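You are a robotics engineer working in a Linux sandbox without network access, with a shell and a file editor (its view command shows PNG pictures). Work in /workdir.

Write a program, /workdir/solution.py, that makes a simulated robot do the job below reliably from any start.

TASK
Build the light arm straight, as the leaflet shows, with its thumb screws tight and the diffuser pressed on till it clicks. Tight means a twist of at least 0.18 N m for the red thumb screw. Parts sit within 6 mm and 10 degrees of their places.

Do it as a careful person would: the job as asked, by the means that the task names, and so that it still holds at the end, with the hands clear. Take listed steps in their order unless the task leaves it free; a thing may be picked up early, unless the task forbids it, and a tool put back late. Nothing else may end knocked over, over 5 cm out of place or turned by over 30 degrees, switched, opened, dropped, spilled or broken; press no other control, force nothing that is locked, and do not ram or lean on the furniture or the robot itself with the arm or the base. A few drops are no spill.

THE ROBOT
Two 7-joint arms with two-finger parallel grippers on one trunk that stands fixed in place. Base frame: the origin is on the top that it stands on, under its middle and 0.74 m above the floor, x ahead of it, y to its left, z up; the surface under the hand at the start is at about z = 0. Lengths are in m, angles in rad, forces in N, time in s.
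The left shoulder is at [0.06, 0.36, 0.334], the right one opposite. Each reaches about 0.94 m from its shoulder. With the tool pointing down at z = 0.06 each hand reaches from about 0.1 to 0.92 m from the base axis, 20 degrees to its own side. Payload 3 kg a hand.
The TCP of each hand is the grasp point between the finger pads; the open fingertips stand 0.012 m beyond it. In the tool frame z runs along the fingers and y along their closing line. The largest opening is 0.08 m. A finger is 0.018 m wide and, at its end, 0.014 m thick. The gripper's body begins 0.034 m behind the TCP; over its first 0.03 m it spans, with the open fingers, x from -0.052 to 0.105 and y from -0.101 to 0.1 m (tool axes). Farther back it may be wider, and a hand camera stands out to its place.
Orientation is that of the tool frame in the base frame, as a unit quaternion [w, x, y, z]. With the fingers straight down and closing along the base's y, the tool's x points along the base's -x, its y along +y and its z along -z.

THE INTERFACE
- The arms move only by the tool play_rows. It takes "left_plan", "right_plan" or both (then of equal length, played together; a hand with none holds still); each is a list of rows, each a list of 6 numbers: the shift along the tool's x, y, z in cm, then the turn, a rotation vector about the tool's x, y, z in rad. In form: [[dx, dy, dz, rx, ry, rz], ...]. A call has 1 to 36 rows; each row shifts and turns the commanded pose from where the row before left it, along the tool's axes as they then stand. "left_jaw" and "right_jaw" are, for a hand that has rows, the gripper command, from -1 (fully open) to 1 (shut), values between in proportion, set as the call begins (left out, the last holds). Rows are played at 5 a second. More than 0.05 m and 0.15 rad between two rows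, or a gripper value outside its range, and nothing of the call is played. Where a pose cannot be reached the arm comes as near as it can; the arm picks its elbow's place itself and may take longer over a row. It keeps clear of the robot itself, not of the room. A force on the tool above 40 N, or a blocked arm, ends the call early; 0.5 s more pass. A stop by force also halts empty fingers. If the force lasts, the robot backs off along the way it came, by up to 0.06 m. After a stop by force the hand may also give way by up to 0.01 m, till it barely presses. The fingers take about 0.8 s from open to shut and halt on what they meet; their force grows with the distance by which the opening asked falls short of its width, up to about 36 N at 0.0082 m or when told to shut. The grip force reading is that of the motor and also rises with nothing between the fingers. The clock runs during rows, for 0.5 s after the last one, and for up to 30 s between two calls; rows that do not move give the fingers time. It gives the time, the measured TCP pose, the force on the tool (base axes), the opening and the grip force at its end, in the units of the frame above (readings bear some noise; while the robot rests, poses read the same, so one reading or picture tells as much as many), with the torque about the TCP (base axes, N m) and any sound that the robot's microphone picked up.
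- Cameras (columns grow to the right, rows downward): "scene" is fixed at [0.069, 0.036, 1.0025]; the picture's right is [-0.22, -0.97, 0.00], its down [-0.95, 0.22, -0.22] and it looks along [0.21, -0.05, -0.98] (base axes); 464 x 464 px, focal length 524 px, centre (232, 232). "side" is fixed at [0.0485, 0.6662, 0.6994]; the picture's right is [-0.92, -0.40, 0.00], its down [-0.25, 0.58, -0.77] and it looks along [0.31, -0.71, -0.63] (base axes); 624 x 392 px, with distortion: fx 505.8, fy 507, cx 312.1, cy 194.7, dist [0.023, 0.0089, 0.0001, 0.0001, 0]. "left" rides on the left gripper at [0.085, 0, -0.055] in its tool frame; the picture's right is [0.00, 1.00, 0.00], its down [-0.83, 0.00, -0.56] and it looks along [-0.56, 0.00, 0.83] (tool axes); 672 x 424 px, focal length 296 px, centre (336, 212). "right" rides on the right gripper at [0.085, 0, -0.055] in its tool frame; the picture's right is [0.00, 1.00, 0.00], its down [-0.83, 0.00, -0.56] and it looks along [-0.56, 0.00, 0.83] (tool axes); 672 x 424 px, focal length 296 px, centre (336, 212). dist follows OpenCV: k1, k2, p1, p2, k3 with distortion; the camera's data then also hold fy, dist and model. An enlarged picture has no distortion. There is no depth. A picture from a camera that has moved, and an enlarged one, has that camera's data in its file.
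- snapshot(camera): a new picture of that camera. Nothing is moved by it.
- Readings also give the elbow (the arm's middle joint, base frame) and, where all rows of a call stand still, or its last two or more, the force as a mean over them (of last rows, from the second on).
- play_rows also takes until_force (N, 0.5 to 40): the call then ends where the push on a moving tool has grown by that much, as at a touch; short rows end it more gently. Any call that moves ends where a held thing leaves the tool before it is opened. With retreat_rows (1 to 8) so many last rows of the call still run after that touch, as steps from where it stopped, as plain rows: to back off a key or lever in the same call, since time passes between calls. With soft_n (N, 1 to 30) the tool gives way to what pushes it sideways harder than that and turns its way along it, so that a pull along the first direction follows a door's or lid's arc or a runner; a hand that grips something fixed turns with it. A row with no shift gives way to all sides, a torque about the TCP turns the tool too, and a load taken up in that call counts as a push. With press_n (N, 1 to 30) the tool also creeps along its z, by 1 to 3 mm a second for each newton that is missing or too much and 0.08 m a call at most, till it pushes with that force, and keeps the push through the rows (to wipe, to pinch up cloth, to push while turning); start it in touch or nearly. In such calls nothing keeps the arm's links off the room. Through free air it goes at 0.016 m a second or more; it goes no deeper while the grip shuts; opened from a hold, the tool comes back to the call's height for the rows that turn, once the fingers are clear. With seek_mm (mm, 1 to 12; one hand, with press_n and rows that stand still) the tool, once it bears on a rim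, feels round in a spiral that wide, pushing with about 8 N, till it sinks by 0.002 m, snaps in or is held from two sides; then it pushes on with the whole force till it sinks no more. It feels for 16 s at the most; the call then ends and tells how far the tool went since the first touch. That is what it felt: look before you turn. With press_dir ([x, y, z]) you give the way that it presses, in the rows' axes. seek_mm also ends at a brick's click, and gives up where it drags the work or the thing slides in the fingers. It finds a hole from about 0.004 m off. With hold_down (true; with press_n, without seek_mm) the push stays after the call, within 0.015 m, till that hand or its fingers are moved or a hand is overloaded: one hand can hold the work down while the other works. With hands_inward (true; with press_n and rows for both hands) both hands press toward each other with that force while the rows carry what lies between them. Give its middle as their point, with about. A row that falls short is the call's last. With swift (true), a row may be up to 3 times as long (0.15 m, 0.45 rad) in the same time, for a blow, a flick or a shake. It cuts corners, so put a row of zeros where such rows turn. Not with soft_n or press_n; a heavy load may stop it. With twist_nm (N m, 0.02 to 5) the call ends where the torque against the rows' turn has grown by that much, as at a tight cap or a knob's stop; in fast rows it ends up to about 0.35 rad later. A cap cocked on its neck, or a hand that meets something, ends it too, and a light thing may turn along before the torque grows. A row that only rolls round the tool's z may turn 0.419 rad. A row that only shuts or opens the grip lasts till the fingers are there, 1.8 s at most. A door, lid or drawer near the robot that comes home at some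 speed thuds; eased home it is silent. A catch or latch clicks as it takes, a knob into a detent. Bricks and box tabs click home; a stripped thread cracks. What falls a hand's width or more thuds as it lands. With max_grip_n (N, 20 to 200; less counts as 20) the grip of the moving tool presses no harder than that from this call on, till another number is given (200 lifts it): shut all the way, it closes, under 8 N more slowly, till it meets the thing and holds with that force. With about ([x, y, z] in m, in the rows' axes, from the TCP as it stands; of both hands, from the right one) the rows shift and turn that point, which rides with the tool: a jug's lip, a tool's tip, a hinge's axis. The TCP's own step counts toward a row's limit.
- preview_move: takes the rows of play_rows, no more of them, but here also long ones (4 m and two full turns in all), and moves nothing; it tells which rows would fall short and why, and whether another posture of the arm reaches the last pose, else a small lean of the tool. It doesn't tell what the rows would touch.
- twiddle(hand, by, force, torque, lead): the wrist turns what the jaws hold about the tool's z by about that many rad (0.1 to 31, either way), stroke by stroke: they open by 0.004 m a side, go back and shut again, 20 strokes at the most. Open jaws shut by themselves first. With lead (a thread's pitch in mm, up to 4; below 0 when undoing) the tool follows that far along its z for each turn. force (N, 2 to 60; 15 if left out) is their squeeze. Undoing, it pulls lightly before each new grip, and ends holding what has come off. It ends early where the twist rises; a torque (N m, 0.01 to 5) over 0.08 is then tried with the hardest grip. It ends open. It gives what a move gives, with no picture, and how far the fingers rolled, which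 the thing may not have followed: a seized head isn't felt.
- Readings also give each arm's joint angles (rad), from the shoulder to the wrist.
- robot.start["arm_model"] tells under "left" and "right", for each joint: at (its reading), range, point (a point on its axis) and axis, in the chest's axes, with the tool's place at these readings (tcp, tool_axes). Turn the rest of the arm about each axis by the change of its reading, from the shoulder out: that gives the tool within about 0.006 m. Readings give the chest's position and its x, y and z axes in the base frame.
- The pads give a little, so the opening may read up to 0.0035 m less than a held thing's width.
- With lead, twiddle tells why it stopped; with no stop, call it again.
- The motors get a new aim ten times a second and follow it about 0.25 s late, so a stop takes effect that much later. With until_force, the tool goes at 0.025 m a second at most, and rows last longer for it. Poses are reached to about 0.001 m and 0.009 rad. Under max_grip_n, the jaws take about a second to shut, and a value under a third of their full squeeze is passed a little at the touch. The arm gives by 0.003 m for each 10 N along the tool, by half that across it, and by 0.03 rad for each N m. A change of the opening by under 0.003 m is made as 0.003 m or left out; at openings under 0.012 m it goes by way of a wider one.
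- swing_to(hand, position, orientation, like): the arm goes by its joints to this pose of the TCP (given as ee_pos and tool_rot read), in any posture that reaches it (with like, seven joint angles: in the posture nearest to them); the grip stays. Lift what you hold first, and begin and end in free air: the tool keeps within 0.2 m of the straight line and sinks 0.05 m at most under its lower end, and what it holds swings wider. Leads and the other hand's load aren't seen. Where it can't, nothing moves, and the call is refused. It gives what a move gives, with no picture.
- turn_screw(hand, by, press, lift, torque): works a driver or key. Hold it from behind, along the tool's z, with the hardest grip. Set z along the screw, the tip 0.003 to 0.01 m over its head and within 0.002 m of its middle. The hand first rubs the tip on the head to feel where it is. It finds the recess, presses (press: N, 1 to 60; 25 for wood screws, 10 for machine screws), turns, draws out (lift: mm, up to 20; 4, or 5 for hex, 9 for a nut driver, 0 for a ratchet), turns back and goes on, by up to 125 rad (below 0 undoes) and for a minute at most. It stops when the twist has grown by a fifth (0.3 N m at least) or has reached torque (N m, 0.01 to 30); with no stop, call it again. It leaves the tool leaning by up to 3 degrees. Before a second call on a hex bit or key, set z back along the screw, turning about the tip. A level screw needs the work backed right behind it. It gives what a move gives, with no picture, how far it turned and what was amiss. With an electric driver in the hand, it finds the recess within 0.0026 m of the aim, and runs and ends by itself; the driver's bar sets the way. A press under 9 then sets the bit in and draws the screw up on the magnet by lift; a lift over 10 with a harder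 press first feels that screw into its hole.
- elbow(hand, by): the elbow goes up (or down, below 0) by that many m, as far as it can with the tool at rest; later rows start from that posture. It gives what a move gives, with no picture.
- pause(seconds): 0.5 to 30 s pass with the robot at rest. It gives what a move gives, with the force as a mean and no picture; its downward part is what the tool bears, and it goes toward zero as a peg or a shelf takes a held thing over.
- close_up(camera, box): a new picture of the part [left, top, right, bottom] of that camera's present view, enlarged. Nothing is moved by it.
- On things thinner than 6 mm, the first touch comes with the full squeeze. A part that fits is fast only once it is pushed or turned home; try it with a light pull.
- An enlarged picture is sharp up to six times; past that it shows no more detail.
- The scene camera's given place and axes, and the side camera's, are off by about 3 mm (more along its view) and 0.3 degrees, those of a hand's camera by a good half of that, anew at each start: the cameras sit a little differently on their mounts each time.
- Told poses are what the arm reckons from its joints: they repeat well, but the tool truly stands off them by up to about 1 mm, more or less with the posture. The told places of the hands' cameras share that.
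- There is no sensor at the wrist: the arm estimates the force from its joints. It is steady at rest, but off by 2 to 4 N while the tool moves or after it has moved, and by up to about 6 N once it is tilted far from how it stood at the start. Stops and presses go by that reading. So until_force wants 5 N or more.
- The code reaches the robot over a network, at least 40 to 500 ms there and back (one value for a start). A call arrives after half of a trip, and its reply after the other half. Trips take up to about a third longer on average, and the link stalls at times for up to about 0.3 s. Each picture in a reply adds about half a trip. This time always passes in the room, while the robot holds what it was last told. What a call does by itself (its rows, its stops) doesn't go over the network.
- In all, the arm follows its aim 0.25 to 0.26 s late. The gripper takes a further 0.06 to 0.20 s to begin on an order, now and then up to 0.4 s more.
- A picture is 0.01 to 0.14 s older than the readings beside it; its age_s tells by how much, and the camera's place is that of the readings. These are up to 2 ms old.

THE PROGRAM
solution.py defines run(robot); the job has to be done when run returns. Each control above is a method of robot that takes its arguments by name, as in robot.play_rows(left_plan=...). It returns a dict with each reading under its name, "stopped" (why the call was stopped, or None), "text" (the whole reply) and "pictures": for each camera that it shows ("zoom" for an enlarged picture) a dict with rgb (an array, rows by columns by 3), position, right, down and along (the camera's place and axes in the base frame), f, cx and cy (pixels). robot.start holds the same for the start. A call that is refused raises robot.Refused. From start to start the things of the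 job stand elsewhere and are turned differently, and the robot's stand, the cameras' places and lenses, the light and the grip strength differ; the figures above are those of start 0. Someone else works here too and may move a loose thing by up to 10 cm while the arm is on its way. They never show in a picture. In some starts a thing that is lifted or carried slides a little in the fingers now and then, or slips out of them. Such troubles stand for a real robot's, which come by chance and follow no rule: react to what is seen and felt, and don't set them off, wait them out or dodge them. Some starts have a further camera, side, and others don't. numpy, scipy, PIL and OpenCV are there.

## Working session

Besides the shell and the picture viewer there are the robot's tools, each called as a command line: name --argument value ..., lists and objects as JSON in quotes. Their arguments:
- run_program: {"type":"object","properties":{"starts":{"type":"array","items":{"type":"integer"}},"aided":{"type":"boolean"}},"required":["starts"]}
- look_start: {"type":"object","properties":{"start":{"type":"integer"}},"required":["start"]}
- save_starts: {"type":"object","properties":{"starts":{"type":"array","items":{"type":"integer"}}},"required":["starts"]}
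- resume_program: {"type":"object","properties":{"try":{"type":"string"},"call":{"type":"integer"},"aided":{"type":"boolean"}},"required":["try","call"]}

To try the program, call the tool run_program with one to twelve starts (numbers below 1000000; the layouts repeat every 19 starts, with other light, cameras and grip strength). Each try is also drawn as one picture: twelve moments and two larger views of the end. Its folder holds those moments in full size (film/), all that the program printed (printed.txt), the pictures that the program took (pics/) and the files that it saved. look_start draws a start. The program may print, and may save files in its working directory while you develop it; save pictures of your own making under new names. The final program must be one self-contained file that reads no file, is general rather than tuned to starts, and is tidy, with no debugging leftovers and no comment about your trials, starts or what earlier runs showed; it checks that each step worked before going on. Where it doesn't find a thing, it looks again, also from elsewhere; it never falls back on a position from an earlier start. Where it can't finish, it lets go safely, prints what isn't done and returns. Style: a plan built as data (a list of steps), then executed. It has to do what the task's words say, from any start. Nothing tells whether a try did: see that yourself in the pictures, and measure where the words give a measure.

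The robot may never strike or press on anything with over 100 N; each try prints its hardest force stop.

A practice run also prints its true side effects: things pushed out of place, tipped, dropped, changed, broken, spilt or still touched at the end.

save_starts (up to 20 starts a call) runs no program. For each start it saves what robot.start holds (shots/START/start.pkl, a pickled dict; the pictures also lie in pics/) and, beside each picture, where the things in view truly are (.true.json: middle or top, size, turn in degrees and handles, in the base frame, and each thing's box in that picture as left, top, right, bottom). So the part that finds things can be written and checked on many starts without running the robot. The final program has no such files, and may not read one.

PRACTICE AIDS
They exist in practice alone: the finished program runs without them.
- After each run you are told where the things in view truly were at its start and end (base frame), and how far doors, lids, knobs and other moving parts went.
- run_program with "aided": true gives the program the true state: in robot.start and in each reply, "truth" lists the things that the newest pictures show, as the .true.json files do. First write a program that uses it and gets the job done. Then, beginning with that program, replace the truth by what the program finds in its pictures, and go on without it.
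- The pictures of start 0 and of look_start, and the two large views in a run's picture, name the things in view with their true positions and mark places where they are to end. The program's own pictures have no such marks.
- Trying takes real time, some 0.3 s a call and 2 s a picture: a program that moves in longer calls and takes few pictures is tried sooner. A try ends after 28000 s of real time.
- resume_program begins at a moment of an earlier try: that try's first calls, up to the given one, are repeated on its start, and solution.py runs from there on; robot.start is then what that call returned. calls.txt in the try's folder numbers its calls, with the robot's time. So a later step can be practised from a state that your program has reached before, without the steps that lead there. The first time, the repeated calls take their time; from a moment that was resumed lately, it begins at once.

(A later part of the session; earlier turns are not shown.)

```bash
cd /workdir && cat src/job.py
```

```text
# ---------------------------------------------------------------- handling
def need(condition, complaint, kind=Trouble):
    if not condition:
        raise kind(complaint)


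class Handler:
    """Picks things up, passes them on and puts them down."""

    def __init__(self, robot):
        self.world = World()
        self.arms = Arms(robot, self.world)
        self.eyes = Eyes(robot, self.arms, self.world)
        self.planner = Planner(self.arms, self.world)

    def holder_of(self, thing):
        return next((hand for hand in HANDS if self.arms.held[hand] is thing), None)

    def present_grasp(self, hand):
        return Grasp(inv(self.arms.hold[hand]), self.arms.opening(hand) + 0.5 * MM)

    @contextmanager
    def over(self, hand, tool, roll=0.15):
        """Brings the hand above a pose, and lifts it again whatever happens there."""
        self.arms.use(hand)
        need(self.arms.go(hand, [above(tool), tool], roll), f"the {hand} arm finds no way there")
        try:
            yield
        finally:
            self.arms.line(hand, above(self.arms.aim[hand]), step=0.012)

    def approach(self, hand, tool, slack=0.7 * MM):
        """Moves carefully to a pose where nothing should be in the way."""
        need(not self.arms.line(hand, tool, until_force=10), f"the {hand} hand met something")
        self.arms.settle(hand, tool, slack=slack)

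    def lower(self, hand, tool, force):
        """Moves down to a pose or to a touch, and tells how far above the pose the tool ended."""
        self.arms.line(hand, tool, step=0.004, until_force=force)
        return self.arms.tool(hand)[2, 3] - tool[2, 3]

    def grip(self, hand, thing, grasp):
        arms, opening = self.arms, self.arms.opening(hand)
        arms.jaws(hand, 0, max_grip_n=20 if thing.kind is DIFFUSER else 200)
        if not -4 * MM < arms.opening(hand) - grasp.width < 2 * MM:
            arms.jaws(hand, opening)
            raise Trouble(f"the {hand} hand did not get hold of the {thing.kind.name}")
        thing.T = arms.tool(hand) @ inv(grasp.tool)
        arms.take(hand, thing)

    def release(self, hand, opening):
        self.arms.take(hand, None)
        self.arms.jaws(hand, opening)

    def pick(self, thing, goal):
        """Picks a thing up, unless a last look or a neighbour in the way calls for a new plan."""
        near = [other for other in self.world.loose if thing.distance(other.points).min() < 0.04]
        if not all(other.inspected for other in near):
            self.eyes.inspect(thing)
        visit = self.planner.picking(thing, goal)
        if visit is None:
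            others = [other for other in near if other is not thing]
            need(others and goal, f"no hand can get at the {thing.kind.name}")
            return self.set_aside(min(others, key=lambda other: thing.distance(other.points).min()))
        hand, before = visit.hand, thing.T
        with self.over(hand, visit.tool):
            self.arms.jaws(hand, visit.opening)
            need(self.eyes.refit(hand, thing, tilt=(0.05, 0.05, 0.1)) or self.eyes.recognise(hand, thing),
                 f"the {thing.kind.name} is no longer where it was")
            tool = carried(visit.tool, thing, before)
            if not within(gap(tool, visit.tool), 2.5 * MM, 0.1):
                return
            self.arms.line(hand, above(tool))
            self.approach(hand, tool)
            self.grip(hand, thing, Grasp(inv(thing.T) @ carried(before @ visit.grasp.tool, thing, before), visit.grasp.width))
            thing.inspected = False
        need(self.eyes.see_held(hand), f"the {thing.kind.name} sits badly in the {hand} hand")

    def put(self, visit):
        hand = visit.hand
        thing = self.arms.held[hand]
        with self.over(hand, visit.tool):
            before = thing.T
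            seen = self.eyes.see_held(hand)
            tool = visit.tool @ inv(self.arms.tool(hand)) @ inv(carried(np.eye(4), thing, before)) @ self.arms.tool(hand)
            self.arms.line(hand, above(tool))
            short = self.lower(hand, moved(tool, -0.7 * MM * UP), 8)
            need(short < (5 if seen else 25) * MM, f"something lies where the {thing.kind.name} should go")
            self.release(hand, visit.opening)

    def put_aside(self, hand):
        visit = self.planner.setting_aside(hand, self.arms.held[hand], self.present_grasp(hand))
        need(visit, f"there is no free place for the {self.arms.held[hand].kind.name}")
        self.put(visit)

    def set_aside(self, thing):
        for _ in range(3):
            self.pick(thing, None)
            if hand := self.holder_of(thing):
                return self.put_aside(hand)
        raise Trouble(f"the {thing.kind.name} can't be made out")

    def hand_over(self, giver, goal):
        arms, taker, thing = self.arms, OTHER[giver], self.arms.held[giver]
        other = self.planner.taking_over(giver, thing, self.present_grasp(giver), goal)
        arms.use(giver)
        meetings = self.planner.meeting(giver, self.present_grasp(giver), other)
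        if not any(arms.go(giver, [give]) for give in meetings[:3]):
            return self.put_aside(giver)
        need(self.eyes.see_held(giver), f"the {thing.kind.name} sits badly in the {giver} hand")
        other = self.planner.taking_over(giver, thing, self.present_grasp(giver), goal)
        need(other, f"the {thing.kind.name} has slid in the {giver} hand")
        tool = thing.T @ other.tool
        arms.jaws(taker, other.width + WIDE)
        need(arms.go(taker, [tool @ STEP_BACK, tool]), f"the {taker} hand can't come to the {giver} one")
        leaving, way_out = taker, tool @ STEP_BACK
        try:
            for distance in (0.02, 0):
                before = thing.T
                need(self.eyes.see_offered(taker, thing), f"the {taker} hand does not see the {thing.kind.name}")
                tool = carried(tool, thing, before)
                self.approach(taker, tool @ pose([0, 0, -distance]))
            self.grip(taker, thing, Grasp(inv(thing.T) @ tool, other.width))
            leaving, way_out = giver, arms.aim[giver] @ STEP_BACK
            self.release(giver, arms.opening(giver) + WIDE)
        finally:
            arms.line(leaving, way_out, step=0.012)
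            arms.park(leaving)
        need(self.eyes.see_held(taker), f"the {thing.kind.name} sits badly in the {taker} hand")

    def fetch(self, thing, goal):
        """Gets a thing into a hand that can bring it to its goal, and tells how that hand does so."""
        for _ in range(10):
            hand = self.holder_of(thing)
            if hand is None:
                self.pick(thing, goal)
            elif visit := self.planner.placing([hand], thing, self.present_grasp(hand), goal):
                return visit
            elif self.planner.taking_over(hand, thing, self.present_grasp(hand), goal):
                self.hand_over(hand, goal)
            else:
                self.put_aside(hand)
        raise Trouble(f"no grip is found that brings the {thing.kind.name} to its place")

    def make_way(self, kind, poses, tools, opening):
        """Looks round, moves what is in the way of these poses of a part and of the hand, and returns the part to use."""
        world = self.world
        self.eyes.survey()
        line = apply(world.board.T, np.linspace([0, 0, 0], [0.22, 0, 0], 23))
        parts = [thing for thing in world.loose if thing.kind is kind]
        need(parts, f"no {kind.name} is to be found")
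        part = min(parts, key=lambda thing: thing.distance(line).min() - bool(self.holder_of(thing)))
        blockers = [thing for thing in world.loose if thing is not part and not self.holder_of(thing) and (
            any(Thing(kind, T).distance(thing.points).min() < 10 * MM for T in poses)
            or any(hand_distance(tool, opening, thing.points) < 5 * MM for tool in tools))]
        for hand in HANDS:
            if self.arms.held[hand] and (blockers or self.arms.held[hand] is not part):
                self.put_aside(hand)
        for thing in blockers:
            self.set_aside(thing)
        return part


# ---------------------------------------------------------------- the job
RUN_UP = 25 * MM
SLIDE_HEIGHT = 19 * MM
SCREW_ENTRY = 12 * MM
SHANK = 17 * MM
TORQUE, PITCH = 0.27, 0.8
DIFFUSER_SEAT = 14 * MM
CLICK_FORCE = 32
KNOB_GRASP = Grasp(tool_down([0, 0, 0.5 * MM], 0), 25.4 * MM)
SLIDER = "left"


def flat(T):
    return pose(T[:3, 3] * [1, 1, 0]) @ turn(z=yaw_of(T))


class Builder(Handler):
    """The steps of the job. Each one checks its own result."""

    def links(self):
        return [thing for thing in self.world.built if thing.kind in (GRIP, BLUE, GOLD, LAMP)]

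    def mount(self, thing):
        self.world.loose.remove(thing)
        self.world.built.append(thing)

    def seat(self, base, kind):
        """The pose of a part that is joined to this one and keeps the light arm straight."""
        joint = base.hole(base.kind.fork)[:3, 3] * [1, 1, 0] + BOARD_TOP * UP
        return frame(joint, UP, apply(self.world.board.T, [0.25, 0, 0]) - joint) @ pose([-kind.plug, 0, 0])

    def misfit(self, base, part):
        """How far a part's hinge hole and its heading are from where they should be."""
        seat = Thing(part.kind, self.seat(base, part.kind))
        return gap(flat(seat.hole(part.kind.plug)), flat(part.hole(part.kind.plug)))

    def steer(self, base, part, lead):
        """Slides the held part on the board till it lies in line, this far out of its seat."""
        arms, seat = self.arms, self.seat(base, part.kind)
        there = flat(seat @ pose([lead, 0, 0])) @ inv(flat(part.T)) @ arms.tool(SLIDER)
        tool = pose([*there[:2, 3], SLIDE_HEIGHT + BOARD_TOP], flat(there @ turn(y=np.pi))[:3, :3]) @ turn(y=np.pi)
        if not arms.line(SLIDER, tool, step=0.003, until_force=15):
            arms.settle(SLIDER, tool, seat[:3, 0], 0.35 * MM)

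    def get_ready(self):
        arms = self.arms
        for hand in HANDS:
            arms.shift(hand, max(0, PARKED[hand][2, 3] - arms.tool(hand)[2, 3]) * UP)
        for hand in HANDS:
            arms.park(hand)
        for hand in HANDS:
            self.eyes.calibrate(hand)
        self.eyes.measure_grip(self.eyes.find_board())

    def slide_in(self, kind):
        """Lays an arm or the lamp before the open joint, and slides its prongs in."""
        arms, eyes, base = self.arms, self.eyes, self.links()[-1]
        grasp = Grasp(tool_down([0, 0, SLIDE_HEIGHT], 0), (46 if kind is LAMP else 15.4) * MM)
        lane = [self.seat(base, kind) @ pose([x, 0, 0]) for x in (0, RUN_UP)]
        part = self.make_way(kind, lane, [T @ grasp.tool @ pose([0, 0, 5 * MM]) for T in lane], grasp.width + WIDE)
        if not self.holder_of(part):
            eyes.inspect(part)
        x, y, z = apply(inv(lane[0]), part.T[:3, 3])
        if not (-3 * MM < x < RUN_UP + 5 * MM and np.hypot(y, z) < 8 * MM and gap(part.T, lane[0])[1] < 0.2):
            self.put(self.fetch(part, Goal(lane[1:], MOST_LEAN)))
        with self.over(SLIDER, moved(flat(part.T), BOARD_TOP * UP) @ grasp.tool):
            opening = grasp.width + (NARROW if kind is LAMP else WIDE)
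            arms.jaws(SLIDER, opening)
            need(eyes.refit(SLIDER, part, 4 * MM, (0.004, 0.004, 0.1)), f"the {kind.name} does not lie before the joint")
            need(eyes.refit(SLIDER, base), f"the {base.kind.name} is not in its place")
            tool = moved(flat(part.T), BOARD_TOP * UP) @ grasp.tool
            arms.line(SLIDER, above(tool))
            self.approach(SLIDER, tool, 0.4 * MM)
            self.grip(SLIDER, part, grasp)
            try:
                self.join(base, part)
            finally:
                self.release(SLIDER, opening)
        part.inspected = False
        need(eyes.refit(SLIDER, part) and within(self.misfit(base, part), 1.2 * MM, 0.02),
             f"the {kind.name} does not sit right in its joint")
        self.mount(part)

    def join(self, base, part):
        eyes = self.eyes
        need(eyes.refit(SLIDER, part, 2 * MM), f"the {part.kind.name} sits badly in the hand")
        eyes.refit(SLIDER, base, 1 * MM, (0.002, 0.002, 0.005))
        lead = apply(inv(self.seat(base, part.kind)), part.T[:3, 3])[0]
        self.steer(base, part, lead)
        for _ in range(4):
            self.steer(base, part, 0)
            eyes.refit(SLIDER, part, 2 * MM)
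            if within(self.misfit(base, part), 0.6 * MM, 0.01):
                return
        if not within(self.misfit(base, part), 3 * MM, 0.2):
            self.steer(base, part, RUN_UP)
            raise Trouble(f"the {part.kind.name} does not slide into its joint")

    def standing(self, depth):
        """The pose of a screw whose tip is this deep in the last joint."""
        part = self.links()[-1]
        return pose(part.hole(part.kind.plug)[:3, 3] + (SCREW_LENGTH - depth) * UP)

    def check_joint(self, hand):
        base, part = self.links()[-2:]
        need(self.eyes.refit(hand, part), f"the {part.kind.name} is no longer in its joint", Undone)
        need(self.eyes.refit(hand, base), f"the {base.kind.name} is not in its place")
        need(within(self.misfit(base, part), 1.5 * MM, 0.03), f"the {part.kind.name} has shifted in its joint", Undone)

    def insert(self, kind):
        """Stands a thumb screw in the last joint."""
        arms, poses = self.arms, spun(self.standing(SCREW_ENTRY))
        screw = self.make_way(kind, [], [T @ KNOB_GRASP.tool for T in poses], KNOB_GRASP.width + WIDE)
        visit = self.fetch(screw, Goal(poses, 0.26))
        hand = visit.hand

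        def tool_for(depth):
            return frame(self.standing(depth)[:3, 3], UP, screw.T[:3, 0]) @ inv(arms.hold[hand])

        with self.over(hand, visit.tool):
            self.check_joint(hand)
            for aside in (0, 1.2 * MM, -1.2 * MM):
                for height in (15 * MM, 4 * MM):
                    need(self.eyes.see_held(hand), f"the {kind.name} sits badly in the {hand} hand")
                    self.approach(hand, tool_for(-height))
                self.eyes.refit(hand, self.links()[-1], 1.5 * MM)
                arms.settle(hand, tool_for(-4 * MM) @ pose([aside, 0, 0]), slack=0.35 * MM)
                if self.lower(hand, moved(arms.aim[hand], -(SCREW_ENTRY + 5 * MM) * UP), 7) < 4.5 * MM:
                    self.release(hand, visit.opening)
                    return self.mount(screw)
                arms.line(hand, tool_for(-15 * MM))
            raise Trouble(f"the {kind.name} does not go into the joint")

    def tighten(self, kind):
        """Turns the screw in the last joint till it is tight."""
        arms, screw, part = self.arms, self.world.built[-1], self.links()[-1]
        visit = self.planner.placing(HANDS, screw, KNOB_GRASP, Goal(spun(self.standing(SCREW_ENTRY)), 0.1))
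        need(visit, f"no hand can get at the {kind.name}")
        hand, reply = visit.hand, {}
        with self.over(hand, visit.tool, roll=0.8):
            arms.jaws(hand, KNOB_GRASP.width + WIDE, max_grip_n=200)
            need(self.eyes.refit(hand, part), f"the {part.kind.name} is not in its place")
            need(self.eyes.refit(hand, screw, 5 * MM, (0.03, 0.03, 0.3)), f"the {kind.name} is not in the joint", Undone)
            top = [*self.standing(0)[:2, 3], screw.T[2, 3] + KNOB_GRASP.tool[2, 3]]
            self.approach(hand, pose(top, visit.tool[:3, :3]))
            for _ in range(4):
                reply = arms.call("twiddle", hand=hand, by=20, torque=TORQUE, lead=PITCH)
                arms.aim[hand] = arms.tool(hand)
                if reply["stopped"]:
                    break
        need("torque" in (reply["stopped"] or ""), f"the {kind.name} does not get tight")
        screw.T = self.standing(SHANK)
        need(self.eyes.refit(hand, part) and self.eyes.refit(hand, screw, 5 * MM, (0.01, 0.01, 0.3))
             and screw.T[2, 3] - self.standing(SHANK)[2, 3] < 2.5 * MM, f"the {kind.name} is not down on the joint")

    def cap(self, kind):
        """Sets the diffuser on the lamp."""
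        arms, lamp = self.arms, self.links()[-1]
        poses = spun(lamp.T @ pose(DIFFUSER_SEAT * UP))
        diffuser = self.make_way(kind, poses[:1], [poses[0] @ tool_down([0, 0, 14 * MM], 0)], 48 * MM + WIDE)
        visit = self.fetch(diffuser, Goal(poses, 0.6))
        hand = visit.hand

        def tool_for(height):
            return frame(lamp.T[:3, 3] + (DIFFUSER_SEAT + height) * UP, UP, diffuser.T[:3, 0]) @ inv(arms.hold[hand])

        with self.over(hand, visit.tool):
            need(self.eyes.refit(hand, lamp), f"the {lamp.kind.name} is not in its place")
            need(self.eyes.see_held(hand), f"the {kind.name} sits badly in the {hand} hand")
            self.approach(hand, tool_for(10 * MM))
            self.lower(hand, moved(arms.aim[hand], -13 * MM * UP), 8)
            self.release(hand, visit.opening)
            self.mount(diffuser)

    def press(self, kind):
        """Presses the diffuser on till it clicks."""
        arms, diffuser, lamp = self.arms, self.world.built[-1], self.links()[-1]
        fingertips = Grasp(tool_down([0, 0, 28 * MM], 0), 0)
        visit = self.planner.placing(HANDS, diffuser, fingertips, Goal(spun(lamp.T @ pose(DIFFUSER_SEAT * UP)), 0.1))
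        need(visit, f"no hand can get at the {kind.name}")
        hand = visit.hand
        with self.over(hand, visit.tool):
            arms.jaws(hand, 0)
            need(self.eyes.refit(hand, diffuser, 3 * MM, (0.03, 0.03, 0.03)), f"the {kind.name} is not on the lamp", Undone)
            self.approach(hand, moved(visit.tool, 10 * MM * UP))
            self.lower(hand, moved(visit.tool, -15 * MM * UP), CLICK_FORCE)
        self.eyes.refit(hand, diffuser, 3 * MM, (0.03, 0.03, 0.03))

    def recover(self):
        """Makes ready for another try."""
        self.arms.restlessness += 0.5
        for thing in self.world.loose:
            thing.inspected = False

    def withdraw(self):
        """Puts down what is still held and takes the hands clear."""
        for hand in HANDS:
            if self.arms.held[hand]:
                self.put_aside(hand)
        for hand in HANDS:
            self.arms.park(hand)


PLAN = [
    ("find the board and the hand grip", Builder.get_ready),
    ("slide the long blue arm into the grip", Builder.slide_in, BLUE),
    ("stand the first thumb screw in its joint", Builder.insert, SCREW),
    ("tighten the first thumb screw", Builder.tighten, SCREW),
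    ("slide the short gold arm into the blue one", Builder.slide_in, GOLD),
    ("stand the second thumb screw in its joint", Builder.insert, SCREW),
    ("tighten the second thumb screw", Builder.tighten, SCREW),
    ("slide the lamp into the gold arm", Builder.slide_in, LAMP),
    ("stand the third thumb screw in its joint", Builder.insert, SCREW),
    ("tighten the third thumb screw", Builder.tighten, SCREW),
    ("set the diffuser on the lamp", Builder.cap, DIFFUSER),
    ("press the diffuser on till it clicks", Builder.press, DIFFUSER),
]
MOST_TRIES = 6


def run(robot):
    builder, done, tries = Builder(robot), 0, [0] * len(PLAN)
    while done < len(PLAN) and tries[done] < MOST_TRIES:
        words, action, *arguments = PLAN[done]
        try:
            action(builder, *arguments)
            print("Done:", words)
            done += 1
            builder.arms.restlessness = 0.0
        except (Trouble, robot.Refused) as trouble:
            print(f"Trying to {words}: {trouble}")
            tries[done] += 1
            if isinstance(trouble, Undone):
                builder.world.loose.append(builder.world.built.pop())
                done -= 1
            builder.recover()
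    for _ in range(3):
        try:
            builder.withdraw()
            break
        except (Trouble, robot.Refused) as trouble:
            print("Trying to take the hands clear:", trouble)
    for words, *_ in PLAN[done:]:
        print("Not done:", words)
```

```bash
cd /workdir && cat src/debug.py dev.py mk.sh lg.sh sv.py tmp/ed1.py; ls runs runs/014* | head -80
```

```text
# ================================================================ development add-on (not part of the final program)
import pickle as _pk, time as _time, sys as _sys
np.set_printoptions(precision=4, suppress=True, linewidth=170)
_LOG = open("log.txt", "w")
_N = dict(view=0, call=0)
def log(*a):
    print(*a, file=_LOG, flush=True)
def desc(T):
    return '%s yaw %.2f up %s' % (np.round(T[:3, 3] * 1000, 2), np.degrees(yaw_of(T)), np.round(T[2, :3], 3))
_call = Arms.call
def _logged_call(self, control, **k):
    t0 = _time.time()
    try:
        r = _call(self, control, **k)
    except self.robot.Refused as e:
        log('   REFUSED', control, {a: np.round(b, 3) if a in ('position', 'like') else b for a, b in k.items() if 'plan' not in a}, str(e)[:200]); raise
    h = k.get('hand') or ('left' if 'left_plan' in k else 'right')
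    opt = {a: (len(b) if 'plan' in a else b) for a, b in k.items() if a not in ('position', 'orientation', 'like', 'hand')}
    log('  %6.1f %s %s %s -> %s F%s w %.4f gf %.0f' % (r['time_s'], control, h, opt, np.round(np.array(r[h + '_ee_pos']) * 1000, 1), r[h + '_contact_force'], r[h + '_gripper_width'], r[h + '_gripper_force']),
        ('q%s' % np.round(r[h + '_joint angles'], 2)) if control == 'swing_to' else '', '(%.1fs)' % (_time.time() - t0))
    known = ('hardest press', 'stops so far', 'time_s', 'left_', 'right_', 'chest', 'left joints', 'right joints')
    for l in r['text'].split('\n'):
        if l and not l.startswith(known): log('         >>', l[:260])
    if r['stopped']: log('         stopped:', r['stopped'])
    return r
Arms.call = _logged_call
_view = Eyes.view
def _logged_view(self, camera, points=None, border=0.0):
    v = _view(self, camera, points, border)
    _N['view'] += 1; v.number = _N['view']
    w = self.world
    pic = dict(v.picture); pic['rgb'] = cv2.imencode('.png', pic['rgb'])[1]
    _pk.dump(dict(picture=pic, camera=v.camera, grey=v.grey, name=camera, error=self.error[camera],
                  reading={k: x for k, x in self.arms.reading.items() if k not in ('pictures', 'arm_model')},
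                  board=w.board and w.board.T, leaflet=w.leaflet and w.leaflet.T,
                  built=[(t.kind.name, t.T) for t in w.built], loose=[(t.kind.name, t.T) for t in w.loose]), open('v%03d.pkl' % v.number, 'wb'))
    log('  view %d %s f %.0f' % (v.number, camera, v.f))
    return v
Eyes.view = _logged_view
def _wrap(cls, name, before=None, after=None):
    old = getattr(cls, name)
    def new(self, *a, **k):
        t0 = _time.process_time()
        if before: log(before(self, *a, **k))
        r = old(self, *a, **k)
        if after: log(after(self, r, *a, **k), '[%.1fs cpu]' % (_time.process_time() - t0))
        return r
    setattr(cls, name, new)
def _vd(v):
    if not v: return 'None'
    return '%s tool %s z %s y %s lean %.0f open %.0f cost %.2f | grasp %s z %s w %.1f' % (v.hand, np.round(v.tool[:3, 3] * 1000, 1), np.round(v.tool[:3, 2], 2), np.round(v.tool[:3, 1], 2), np.degrees(lean_of(v.tool)), v.opening * 1000, v.cost, np.round(v.grasp.tool[:3, 3] * 1000, 1), np.round(v.grasp.tool[:3, 2], 2), v.grasp.width * 1000)
_last = {}
_bf = best_fit
def best_fit(view, kind, guesses, *terms):
    r = _bf(view, kind, guesses, *terms); _last.update(share=r[1], guess=guesses[0], n=len(guesses), T=r[0], terms=terms[1:], view=getattr(view, 'number', 0)); return r
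def _fd(t):
    d = _last['T'] @ inv(_last['guess']); m = apply(_last['guess'], t.kind.middle)
    _pk.dump(dict(kind=t.kind.name, **_last), open('f%03d.pkl' % _N['view'], 'wb'))
    return '%s share %.2f (%d) %s moved %s %.1fdeg' % (t.kind.name, _last['share'], _last['n'], desc(t.T), np.round((apply(d, m) - m) * 1000, 2), np.degrees(gap(d, np.eye(4))[1]))
def _hd(s, h): return 'hold %s axis %s' % (np.round(s.arms.hold[h][:3, 3] * 1000, 2), np.round(s.arms.hold[h][:3, 2], 3))
_id = World.identify
def _ident(self, view, maps, kind, uv, hiders):
    r = _id(self, view, maps, kind, uv, hiders); log('     identify', kind.name, '%.2f' % r[0], desc(r[1]) if r[1] is not None else None)
    if r[1] is not None: _pk.dump(dict(kind=kind.name, T=r[1], share=r[0]), open('f%03d.pkl' % _N['view'], 'wb'))
    return r
World.identify = _ident
_wrap(Eyes, 'refit', after=lambda s, r, h, t, *a, **k: 'REFIT %s %s' % (r, _fd(t)))
_wrap(Eyes, 'see_held', after=lambda s, r, h: 'HELD %s %s %s' % (r, _fd(s.arms.held[h]), _hd(s, h)))
_wrap(Eyes, 'see_offered', after=lambda s, r, h, t: 'OFFERED %s %s' % (r, _fd(t)))
_wrap(Eyes, 'calibrate', after=lambda s, r, h: 'CALIBRATED %s %s %s' % (h, np.round(s.error[h][:3, 3] * 1000, 2), np.round(rotvec(s.error[h][:3, :3]) * 1000, 1)))
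_wrap(Eyes, 'measure_grip', after=lambda s, r, c: 'GRIP %s leaflet %s scene error %s' % (desc(s.world.built[0].T), desc(s.world.leaflet.T), desc(s.error['scene'])))
_wrap(Eyes, 'survey', before=lambda s: 'SURVEY', after=lambda s, r: 'SURVEYED ' + '; '.join('%s %s%s' % (t.kind.name.split()[1], np.round(t.middle * 1000), '*' * t.inspected) for t in s.world.loose))
_wrap(Eyes, 'inspect', before=lambda s, t: 'INSPECT %s %s' % (t.kind.name, desc(t.T)), after=lambda s, r, t: 'INSPECTED')
_wrap(Planner, 'picking', after=lambda s, r, t, g: 'PICKING %s %s: %s' % (t.kind.name, 'goal' if g else 'aside', _vd(r)))
_wrap(Planner, 'setting_aside', after=lambda s, r, *a: 'ASIDE %s' % _vd(r))
_wrap(Planner, 'meeting', after=lambda s, r, g, a, b: 'MEETING %s %d spread %.0f %s' % (g, len(r), np.degrees(np.arccos(np.clip(a.tool[:3, 2] @ b.tool[:3, 2], -1, 1))), r and np.round(r[0][:3, 2], 2)))
_wrap(Handler, 'fetch', after=lambda s, r, t, g: 'FETCHED %s' % _vd(r))
_wrap(Builder, 'misfit', after=lambda s, r, b, p: '     misfit %.2f mm %.2f deg' % (r[0] * 1000, np.degrees(r[1])))
_print = print
def print(*a, **k):
    _print(*a, **k)
    if 'file' not in k: log('=====', *a)
import pickle,json,glob,os,sys,time
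for f in ('head','kin','shapes','vision','world','arms','eyes','grasps','job'):
    if os.path.exists(f'/workdir/src/{f}.py'): exec(compile(open(f'/workdir/src/{f}.py').read(),f'/workdir/src/{f}.py','exec'))
np.set_printoptions(precision=4,suppress=True,linewidth=170)
def load(path):
    if path.endswith('.pkl'): return pickle.load(open(path,'rb'))
    p=json.load(open(path[:-4]+'.json')); p={k:(np.array(v) if isinstance(v,list) else v) for k,v in p.items()}
    p['rgb']=cv2.imread(path)[...,::-1].copy(); return p
def proj(pic,P):
    d=np.asarray(P,float)-pic['position']; z=d@pic['along']
    return np.stack([pic['cx']+pic['f']*(d@pic['right'])/z, pic['cy']+pic['f']*(d@pic['down'])/z],-1),z
def tile(ims,cols,name,scale=1):
    if scale!=1: ims=[cv2.resize(i,None,fx=scale,fy=scale,interpolation=cv2.INTER_AREA) for i in ims]
    h=max(i.shape[0] for i in ims); w=max(i.shape[1] for i in ims)
    W=np.zeros((h*((len(ims)+cols-1)//cols),w*cols,3),np.uint8)
    for k,im in enumerate(ims): W[k//cols*h:k//cols*h+im.shape[0],k%cols*w:k%cols*w+im.shape[1]]=im
    cv2.imwrite(f'/workdir/tmp/{name}.png',W[...,::-1])
def wire(im,pic,solids,col=(0,255,0)):
    for s,T in solids:
        uv,z=proj(pic,apply(T,s.corners))
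        if z.min()<0.005: continue
        cv2.polylines(im,[np.round((cv2.convexHull(uv.astype(np.float32))-0.5)*16).astype(np.int32)],True,col,1,cv2.LINE_AA,4)
    return im
def mkview(pic,grey=(140,145,140)): return View(pic,camera_pose(pic),grey)
def show(view,items,hiders=(),k=1,text=None):
    im=np.clip(view.rgb*145,0,255).astype(np.uint8)
    if k!=1: im=cv2.resize(im,None,fx=k,fy=k,interpolation=cv2.INTER_CUBIC)
    for kind,T in items:
        e=outline_errors(view,kind,T,in_the_way(view,kind,T,hiders),3)
        if not e: continue
        P,n,off,st=e; uv=(view.project(P)+0.5)*k-0.5
        for p,o,s in zip(uv,off,st):
            c=(255,0,255) if s<0.15 else (0,255,0) if abs(o)<1.3 else (255,255,0)
            cv2.circle(im,tuple(np.round(p*16).astype(int)),14,c,-1,cv2.LINE_AA,4)
    if text: cv2.putText(im,text,(3,16),0,0.55,(255,255,0),1,cv2.LINE_AA)
    return im
def desc(T):
    return '%s yaw %.2f up %s'%(np.round(T[:3,3]*1000,2),np.degrees(yaw_of(T)),np.round(np.degrees(np.arcsin(np.clip(T[2,:2],-1,1))),2))
KINDS={k.name:k for k in (BLUE,GOLD,LAMP,SCREW,DIFFUSER,GRIP)}
class Rec:
    def __init__(s,run,n):
        d=pickle.load(open(f'/workdir/runs/{run}/v{n:03d}.pkl','rb')); s.d=d
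        pic=dict(d['picture']); pic['rgb']=cv2.imdecode(pic['rgb'],1); s.pic=pic
        s.view=View(pic,d['camera'],d['grey']); s.name=d['name']
        w=s.world=World()
        if d['board'] is not None: w.set_board(d['board'])
        if d['leaflet'] is not None: w.leaflet=Thing(LEAFLET,d['leaflet'])
        w.built=[Thing(KINDS[k],T) for k,T in d['built']]; w.loose=[Thing(KINDS[k],T) for k,T in d['loose']]
        class R: start=d['reading']
        s.arms=Arms(R,w); s.tool=s.arms.tool(s.name) if s.name!='scene' else None
#!/bin/bash
# usage: mk.sh extra-files...
cd /workdir; cat src/head.py src/kin.py src/shapes.py src/vision.py src/world.py src/arms.py src/eyes.py src/grasps.py src/job.py $(for f in "$@"; do echo src/$f.py; done) > solution.py; python3 -c "import ast;ast.parse(open('solution.py').read())" && wc -l solution.py
#!/bin/bash
# usage: lg.sh run [from] [to]
grep -v "^ *[0-9.]* pause" runs/$1/log.txt | cut -c1-${W:-210} | sed -n "${2:-1},${3:-10000}p"
import sys; exec(open('/workdir/dev.py').read())
run=sys.argv[1]; ims=[]
for n in map(int,sys.argv[2:]):
    r=Rec(run,n); fp=f'/workdir/runs/{run}/f{n:03d}.pkl'
    if os.path.exists(fp):
        f=pickle.load(open(fp,'rb')); K=KINDS[f['kind']]
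        own=min([t for t in r.world.things() if t.kind is K],key=lambda t:gap(t.T,f['T'])[0],default=None)
        ims.append(show(r.view,[(K,f['T'])],r.world.solids([own])+r.arms.solids(r.name),text='%d %s %.2f'%(n,r.name,f['share'])))
    else: ims.append(show(r.view,[],text='%d %s'%(n,r.name)))
tile(ims,int(os.environ.get('C',2)),'sv',float(os.environ.get('S',1)))
import re
def sub(f,a,b,n=1):
    p=f'/workdir/src/{f}.py'; s=open(p).read(); assert s.count(a)>=1,(f,a); assert n==0 or s.count(a)==n,(f,a,s.count(a)); open(p,'w').write(s.replace(a,b))
runs:
002_start1
003_start0
004_start0
005_start0
006_start8
007_start15
008_start12
008_start15
009_start0
010_start15
011_start0
011_start1
011_start11
011_start6
012_start0
012_start1
012_start15
013_start0
014_start0
014_start1
014_start15
014_start8

runs/014_start0:
calls.txt
f005.pkl
f006.pkl
f007.pkl
f008.pkl
f009.pkl
f010.pkl
f011.pkl
f012.pkl
f013.pkl
f014.pkl
f015.pkl
f016.pkl
f017.pkl
f018.pkl
f019.pkl
f020.pkl
f021.pkl
f022.pkl
f023.pkl
f024.pkl
f025.pkl
f026.pkl
f027.pkl
f028.pkl
f029.pkl
f030.pkl
f031.pkl
f032.pkl
f033.pkl
f034.pkl
f035.pkl
f036.pkl
f037.pkl
f038.pkl
f039.pkl
f040.pkl
f041.pkl
f042.pkl
f043.pkl
f044.pkl
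f045.pkl
f046.pkl
f047.pkl
f048.pkl
f049.pkl
f050.pkl
f051.pkl
f052.pkl
f053.pkl
f054.pkl
f055.pkl
f056.pkl
f057.pkl
f058.pkl
```

```bash
cd /workdir && grep -n "lamp" runs/014_start0/log.txt | grep -v "^.*SURVEYED" | cut -c1-200 | head -80; C=3 S=0.7 python3 sv.py 014_start0 74 75 76 77 78 79 85 100 105
```

```text
28:     identify video lamp 0.89 [247.45 131.75   8.25] yaw 36.50 up [0.01  0.008 1.   ]
109:     identify video lamp 0.90 [247.42 131.74   8.19] yaw 36.43 up [0.008 0.01  1.   ]
170:     identify video lamp 0.90 [247.41 131.76   8.23] yaw 36.43 up [0.01 0.01 1.  ]
256:     identify video lamp 0.88 [247.28 132.11   8.12] yaw 36.44 up [0.001 0.011 1.   ]
342:     identify video lamp 0.88 [247.26 132.06   8.14] yaw 36.43 up [-0.002  0.009  1.   ]
454:     identify video lamp 0.88 [247.22 132.17   8.23] yaw 36.32 up [-0.005  0.014  1.   ]
459:INSPECT video lamp [247.22 132.17   8.23] yaw 36.32 up [-0.005  0.014  1.   ]
463:     identify video lamp 0.84 [246.74 135.27   8.24] yaw 57.07 up [-0.004  0.002  1.   ]
465:PICKING video lamp goal: right tool [246.8 135.3  22.5] z [-0. -0. -1.] y [ 0.84 -0.54 -0.  ] lean 0 open 60 cost 0.54 | grasp [ 0.   0.  14.3] z [ 0.  0. -1.] w 46.0 [0.6s cpu]
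470:REFIT True video lamp share 0.66 (1) [245.22 133.04   8.31] yaw 55.75 up [-0.007  0.002  1.   ] moved [-1.74 -2.05  0.1 ] 1.3deg [0.1s cpu]
472:PICKING video lamp goal: right tool [245.3 133.1  22.6] z [-0.01 -0.   -1.  ] y [ 0.83 -0.56 -0.  ] lean 0 open 60 cost 0.52 | grasp [ 0.   0.  14.3] z [ 0.  0. -1.] w 46.0 [0.6s cpu]
477:REFIT True video lamp share 0.66 (1) [245.48 133.06   8.1 ] yaw 54.75 up [-0.006  0.002  1.   ] moved [ 0.07  0.14 -0.21] 1.0deg [0.1s cpu]
485:HELD True video lamp share 0.79 (1) [244.82 133.51 100.56] yaw 55.33 up [-0.002  0.004  1.   ] moved [-0.35  1.19 -0.62] 0.5deg hold [ 0.84 -1.06 14.84] axis [-0.006  0.002 -1.   ] [0.1s cpu]
490:HELD True video lamp share 0.77 (1) [ 363.07 -102.15   99.61] yaw -88.38 up [ 0.002 -0.     1.   ] moved [-1.31  0.4  -0.47] 0.3deg hold [ 0.43  0.3  15.29] axis [-0.008  0.003 -1.   ] [0.1s cpu]
502:REFIT True video lamp share 0.66 (1) [ 366.74 -103.78    8.11] yaw -84.53 up [-0.001 -0.     1.   ] moved [ 1.41 -2.3   0.64] 3.5deg [0.1s cpu]
513:REFIT True video lamp share 0.63 (1) [ 367.52 -103.43    8.64] yaw -82.95 up [-0.002  0.     1.   ] moved [0.44 0.52 0.68] 1.7deg [0.1s cpu]
529:REFIT True video lamp share 0.75 (1) [365.78 -79.43   8.68] yaw -89.07 up [-0.005  0.002  1.   ] moved [-0.26  0.06 -0.02] 0.6deg [0.1s cpu]
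538:REFIT True video lamp share 0.73 (1) [365.75 -79.1    8.94] yaw -89.58 up [-0.006  0.002  1.   ] moved [0.67 0.03 0.18] 0.1deg [0.1s cpu]
544:REFIT True video lamp share 0.76 (1) [365.48 -78.83   8.32] yaw -90.12 up [-0.007  0.002  1.   ] moved [-0.14  0.26 -0.62] 0.5deg [0.1s cpu]
546:===== Done: slide the lamp into the gold arm
643:REFIT True video lamp share 0.72 (1) [363.46 -76.91   7.95] yaw -91.22 up [-0.006  0.002  1.   ] moved [-1.79  1.93 -0.38] 1.1deg [0.1s cpu]
649:===== Trying to stand the third thumb screw in its joint: the video lamp has shifted in its joint
654:     identify video lamp 0.91 [364.31 -78.61   7.93] yaw -112.45 up [-0.  0.  1.]
668:INSPECT video lamp [364.31 -78.61   7.93] yaw -112.45 up [-0.  0.  1.]
672:     identify video lamp 0.91 [362.27 -76.75   7.82] yaw -113.87 up [-0.  0.  1.]
674:PICKING video lamp goal: left tool [362.3 -76.7  22.1] z [ 0. -0. -1.] y [ 0.91 -0.4   0.  ] lean 0 open 60 cost 0.65 | grasp [ 0.   0.  14.3] z [ 0.  0. -1.] w 46.0 [0.7s cpu]
680:REFIT False video lamp share 0.15 (1) [362.27 -76.75   7.82] yaw -113.87 up [-0.  0.  1.] moved [-0.05 -0.55  0.18] 3.5deg [0.1s cpu]
683:     identify video lamp 0.85 [365.58 -79.35   8.17] yaw -105.59 up [-0.002  0.     1.   ]
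685:PICKING video lamp goal: left tool [365.6 -79.4  22.5] z [ 0.  0. -1.] y [ 0.96 -0.27  0.  ] lean 0 open 53 cost 1.26 | grasp [ 0.   0.  14.3] z [ 0.  0. -1.] w 46.0 [0.7s cpu]
690:REFIT True video lamp share 0.72 (1) [365.67 -79.09   8.23] yaw -105.69 up [-0.008  0.002  1.   ] moved [0.08 0.2  0.14] 0.4deg [0.1s cpu]
697:HELD True video lamp share 0.71 (1) [366.61 -79.23 101.49] yaw -105.22 up [-0.005  0.003  1.   ] moved [ 0.96 -0.37  0.46] 0.5deg hold [-0.12  1.15 13.81] axis [ 0.002 -0.002 -1.   ] [0.1s cpu]
702:HELD True video lamp share 0.72 (1) [ 365.17 -101.86  101.5 ] yaw -89.10 up [-0.001 -0.001  1.   ] moved [-0.37  0.09 -0.01] 0.2deg hold [-0.05  0.8  13.8 ] axis [ 0.005 -0.002 -1.   ] [0.1s cpu]
711:REFIT True video lamp share 0.69 (1) [ 365.65 -102.21    8.46] yaw -89.27 up [-0.004  0.     1.   ] moved [ 0.3  -0.28 -0.42] 0.2deg [0.1s cpu]
720:REFIT True video lamp share 0.70 (1) [ 366.95 -102.33    8.8 ] yaw -88.94 up [-0.001 -0.001  1.   ] moved [ 1.03 -0.12  0.86] 0.4deg [0.1s cpu]
735:REFIT True video lamp share 0.80 (1) [365.39 -78.62   8.78] yaw -89.33 up [-0.005 -0.     1.   ] moved [-0.17  0.26  0.01] 0.2deg [0.1s cpu]
744:REFIT True video lamp share 0.78 (1) [365.34 -79.37   8.86] yaw -89.43 up [-0.006  0.001  1.   ] moved [0.26 0.05 0.29] 0.1deg [0.1s cpu]
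750:REFIT True video lamp share 0.78 (1) [365.09 -79.37   8.4 ] yaw -90.69 up [-0.007  0.001  1.   ] moved [ 0.03 -0.01 -0.46] 1.3deg [0.1s cpu]
752:===== Done: slide the lamp into the gold arm
819:REFIT True video lamp share 0.79 (1) [365.1  -79.42   8.64] yaw -90.10 up [-0.007  0.001  1.   ] moved [-0.12 -0.05  0.25] 0.6deg [0.1s cpu]
834:REFIT True video lamp share 0.76 (1) [365.09 -79.44   8.46] yaw -90.29 up [-0.009  0.002  1.   ] moved [ 0.02 -0.04 -0.15] 0.2deg [0.1s cpu]
849:REFIT True video lamp share 0.78 (1) [365.5  -79.61   8.36] yaw -89.62 up [-0.011  0.003  1.   ] moved [ 0.25 -0.19 -0.07] 0.7deg [0.1s cpu]
869:REFIT True video lamp share 0.77 (1) [365.39 -79.69   8.2 ] yaw -89.48 up [-0.012  0.003  1.   ] moved [-0.14 -0.1  -0.14] 0.2deg [0.1s cpu]
889:REFIT True video lamp share 0.78 (1) [365.57 -79.34   8.51] yaw -89.61 up [-0.01   0.002  1.   ] moved [0.23 0.37 0.29] 0.2deg [0.1s cpu]
904:REFIT True video lamp share 0.81 (1) [365.35 -79.48   8.28] yaw -89.73 up [-0.012 -0.     1.   ] moved [-0.17 -0.16 -0.21] 0.2deg [0.1s cpu]
925:REFIT True video lamp share 0.81 (1) [365.34 -79.74   8.37] yaw -89.86 up [-0.013 -0.001  1.   ] moved [ 0.02 -0.27  0.1 ] 0.2deg [0.1s cpu]
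946:REFIT True video lamp share 0.82 (1) [365.37 -79.55   8.24] yaw -89.72 up [-0.013 -0.002  1.   ] moved [ 0.01  0.18 -0.12] 0.1deg [0.1s cpu]
969:REFIT True video lamp share 0.71 (1) [365.03 -79.37   8.9 ] yaw -89.20 up [-0.011 -0.003  1.   ] moved [-0.44  0.2   0.63] 0.5deg [0.1s cpu]
984:REFIT True video lamp share 0.73 (1) [365.27 -79.13   9.04] yaw -88.77 up [-0.008 -0.005  1.   ] moved [0.17 0.27 0.1 ] 0.5deg [0.1s cpu]
1007:REFIT True video lamp share 0.72 (1) [364.99 -79.55   9.1 ] yaw -88.70 up [-0.006 -0.006  1.   ] moved [-0.29 -0.4   0.03] 0.2deg [0.1s cpu]
1030:REFIT True video lamp share 0.72 (1) [365.08 -79.39   8.95] yaw -88.47 up [-0.005 -0.007  1.   ] moved [ 0.05  0.17 -0.16] 0.2deg [0.1s cpu]
1053:REFIT True video lamp share 0.75 (1) [366.08 -80.31   8.79] yaw -89.06 up [-0.005 -0.006  1.   ] moved [ 1.12 -0.92 -0.16] 0.6deg [0.1s cpu]
1059:===== Trying to stand the third thumb screw in its joint: the video lamp has shifted in its joint
1064:     identify video lamp 0.85 [365.11 -80.82   7.97] yaw -91.66 up [0.    0.001 1.   ]
1078:INSPECT video lamp [365.11 -80.82   7.97] yaw -91.66 up [0.    0.001 1.   ]
1082:     identify video lamp 0.93 [365.92 -82.56   8.21] yaw -99.87 up [-0.001  0.003  1.   ]
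1088:REFIT True video lamp share 0.86 (1) [365.99 -81.45   8.34] yaw -99.41 up [-0.003  0.003  1.   ] moved [-0.03  1.11  0.16] 0.5deg [0.1s cpu]
1098:REFIT True video lamp share 0.86 (1) [367.15 -81.48   8.96] yaw -99.15 up [-0.001  0.003  1.   ] moved [1.19 0.35 1.1 ] 0.5deg [0.1s cpu]
1108:REFIT True video lamp share 0.88 (1) [365.13 -79.9    9.02] yaw -89.79 up [-0.004  0.001  1.   ] moved [-0.22 -0.17  0.08] 0.1deg [0.1s cpu]
1114:REFIT True video lamp share 0.87 (1) [364.78 -79.94   8.5 ] yaw -89.79 up [-0.006  0.001  1.   ] moved [-0.35 -0.06 -0.5 ] 0.1deg [0.1s cpu]
1116:===== Done: slide the lamp into the gold arm
1173:REFIT True video lamp share 0.85 (1) [365.36 -79.88   8.61] yaw -89.87 up [-0.006  0.001  1.   ] moved [0.59 0.06 0.11] 0.1deg [0.1s cpu]
1192:REFIT True video lamp share 0.85 (1) [365.38 -79.68   8.57] yaw -89.85 up [-0.007  0.003  1.   ] moved [ 0.    0.19 -0.02] 0.1deg [0.1s cpu]
1205:REFIT True video lamp share 0.82 (1) [363.58 -78.     8.02] yaw -90.25 up [-0.006  0.002  1.   ] moved [-1.7   1.69 -0.56] 0.4deg [0.1s cpu]
1225:REFIT True video lamp share 0.84 (1) [363.01 -78.22   7.87] yaw -90.95 up [-0.004  0.002  1.   ] moved [-0.42 -0.21 -0.18] 0.7deg [0.1s cpu]
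1261:REFIT True video lamp share 0.85 (1) [365.04 -80.65   8.36] yaw -91.21 up [-0.005  0.003  1.   ] moved [ 2.07 -2.44  0.5 ] 0.3deg [0.1s cpu]
1271:===== Done: set the diffuser on the lamp
```

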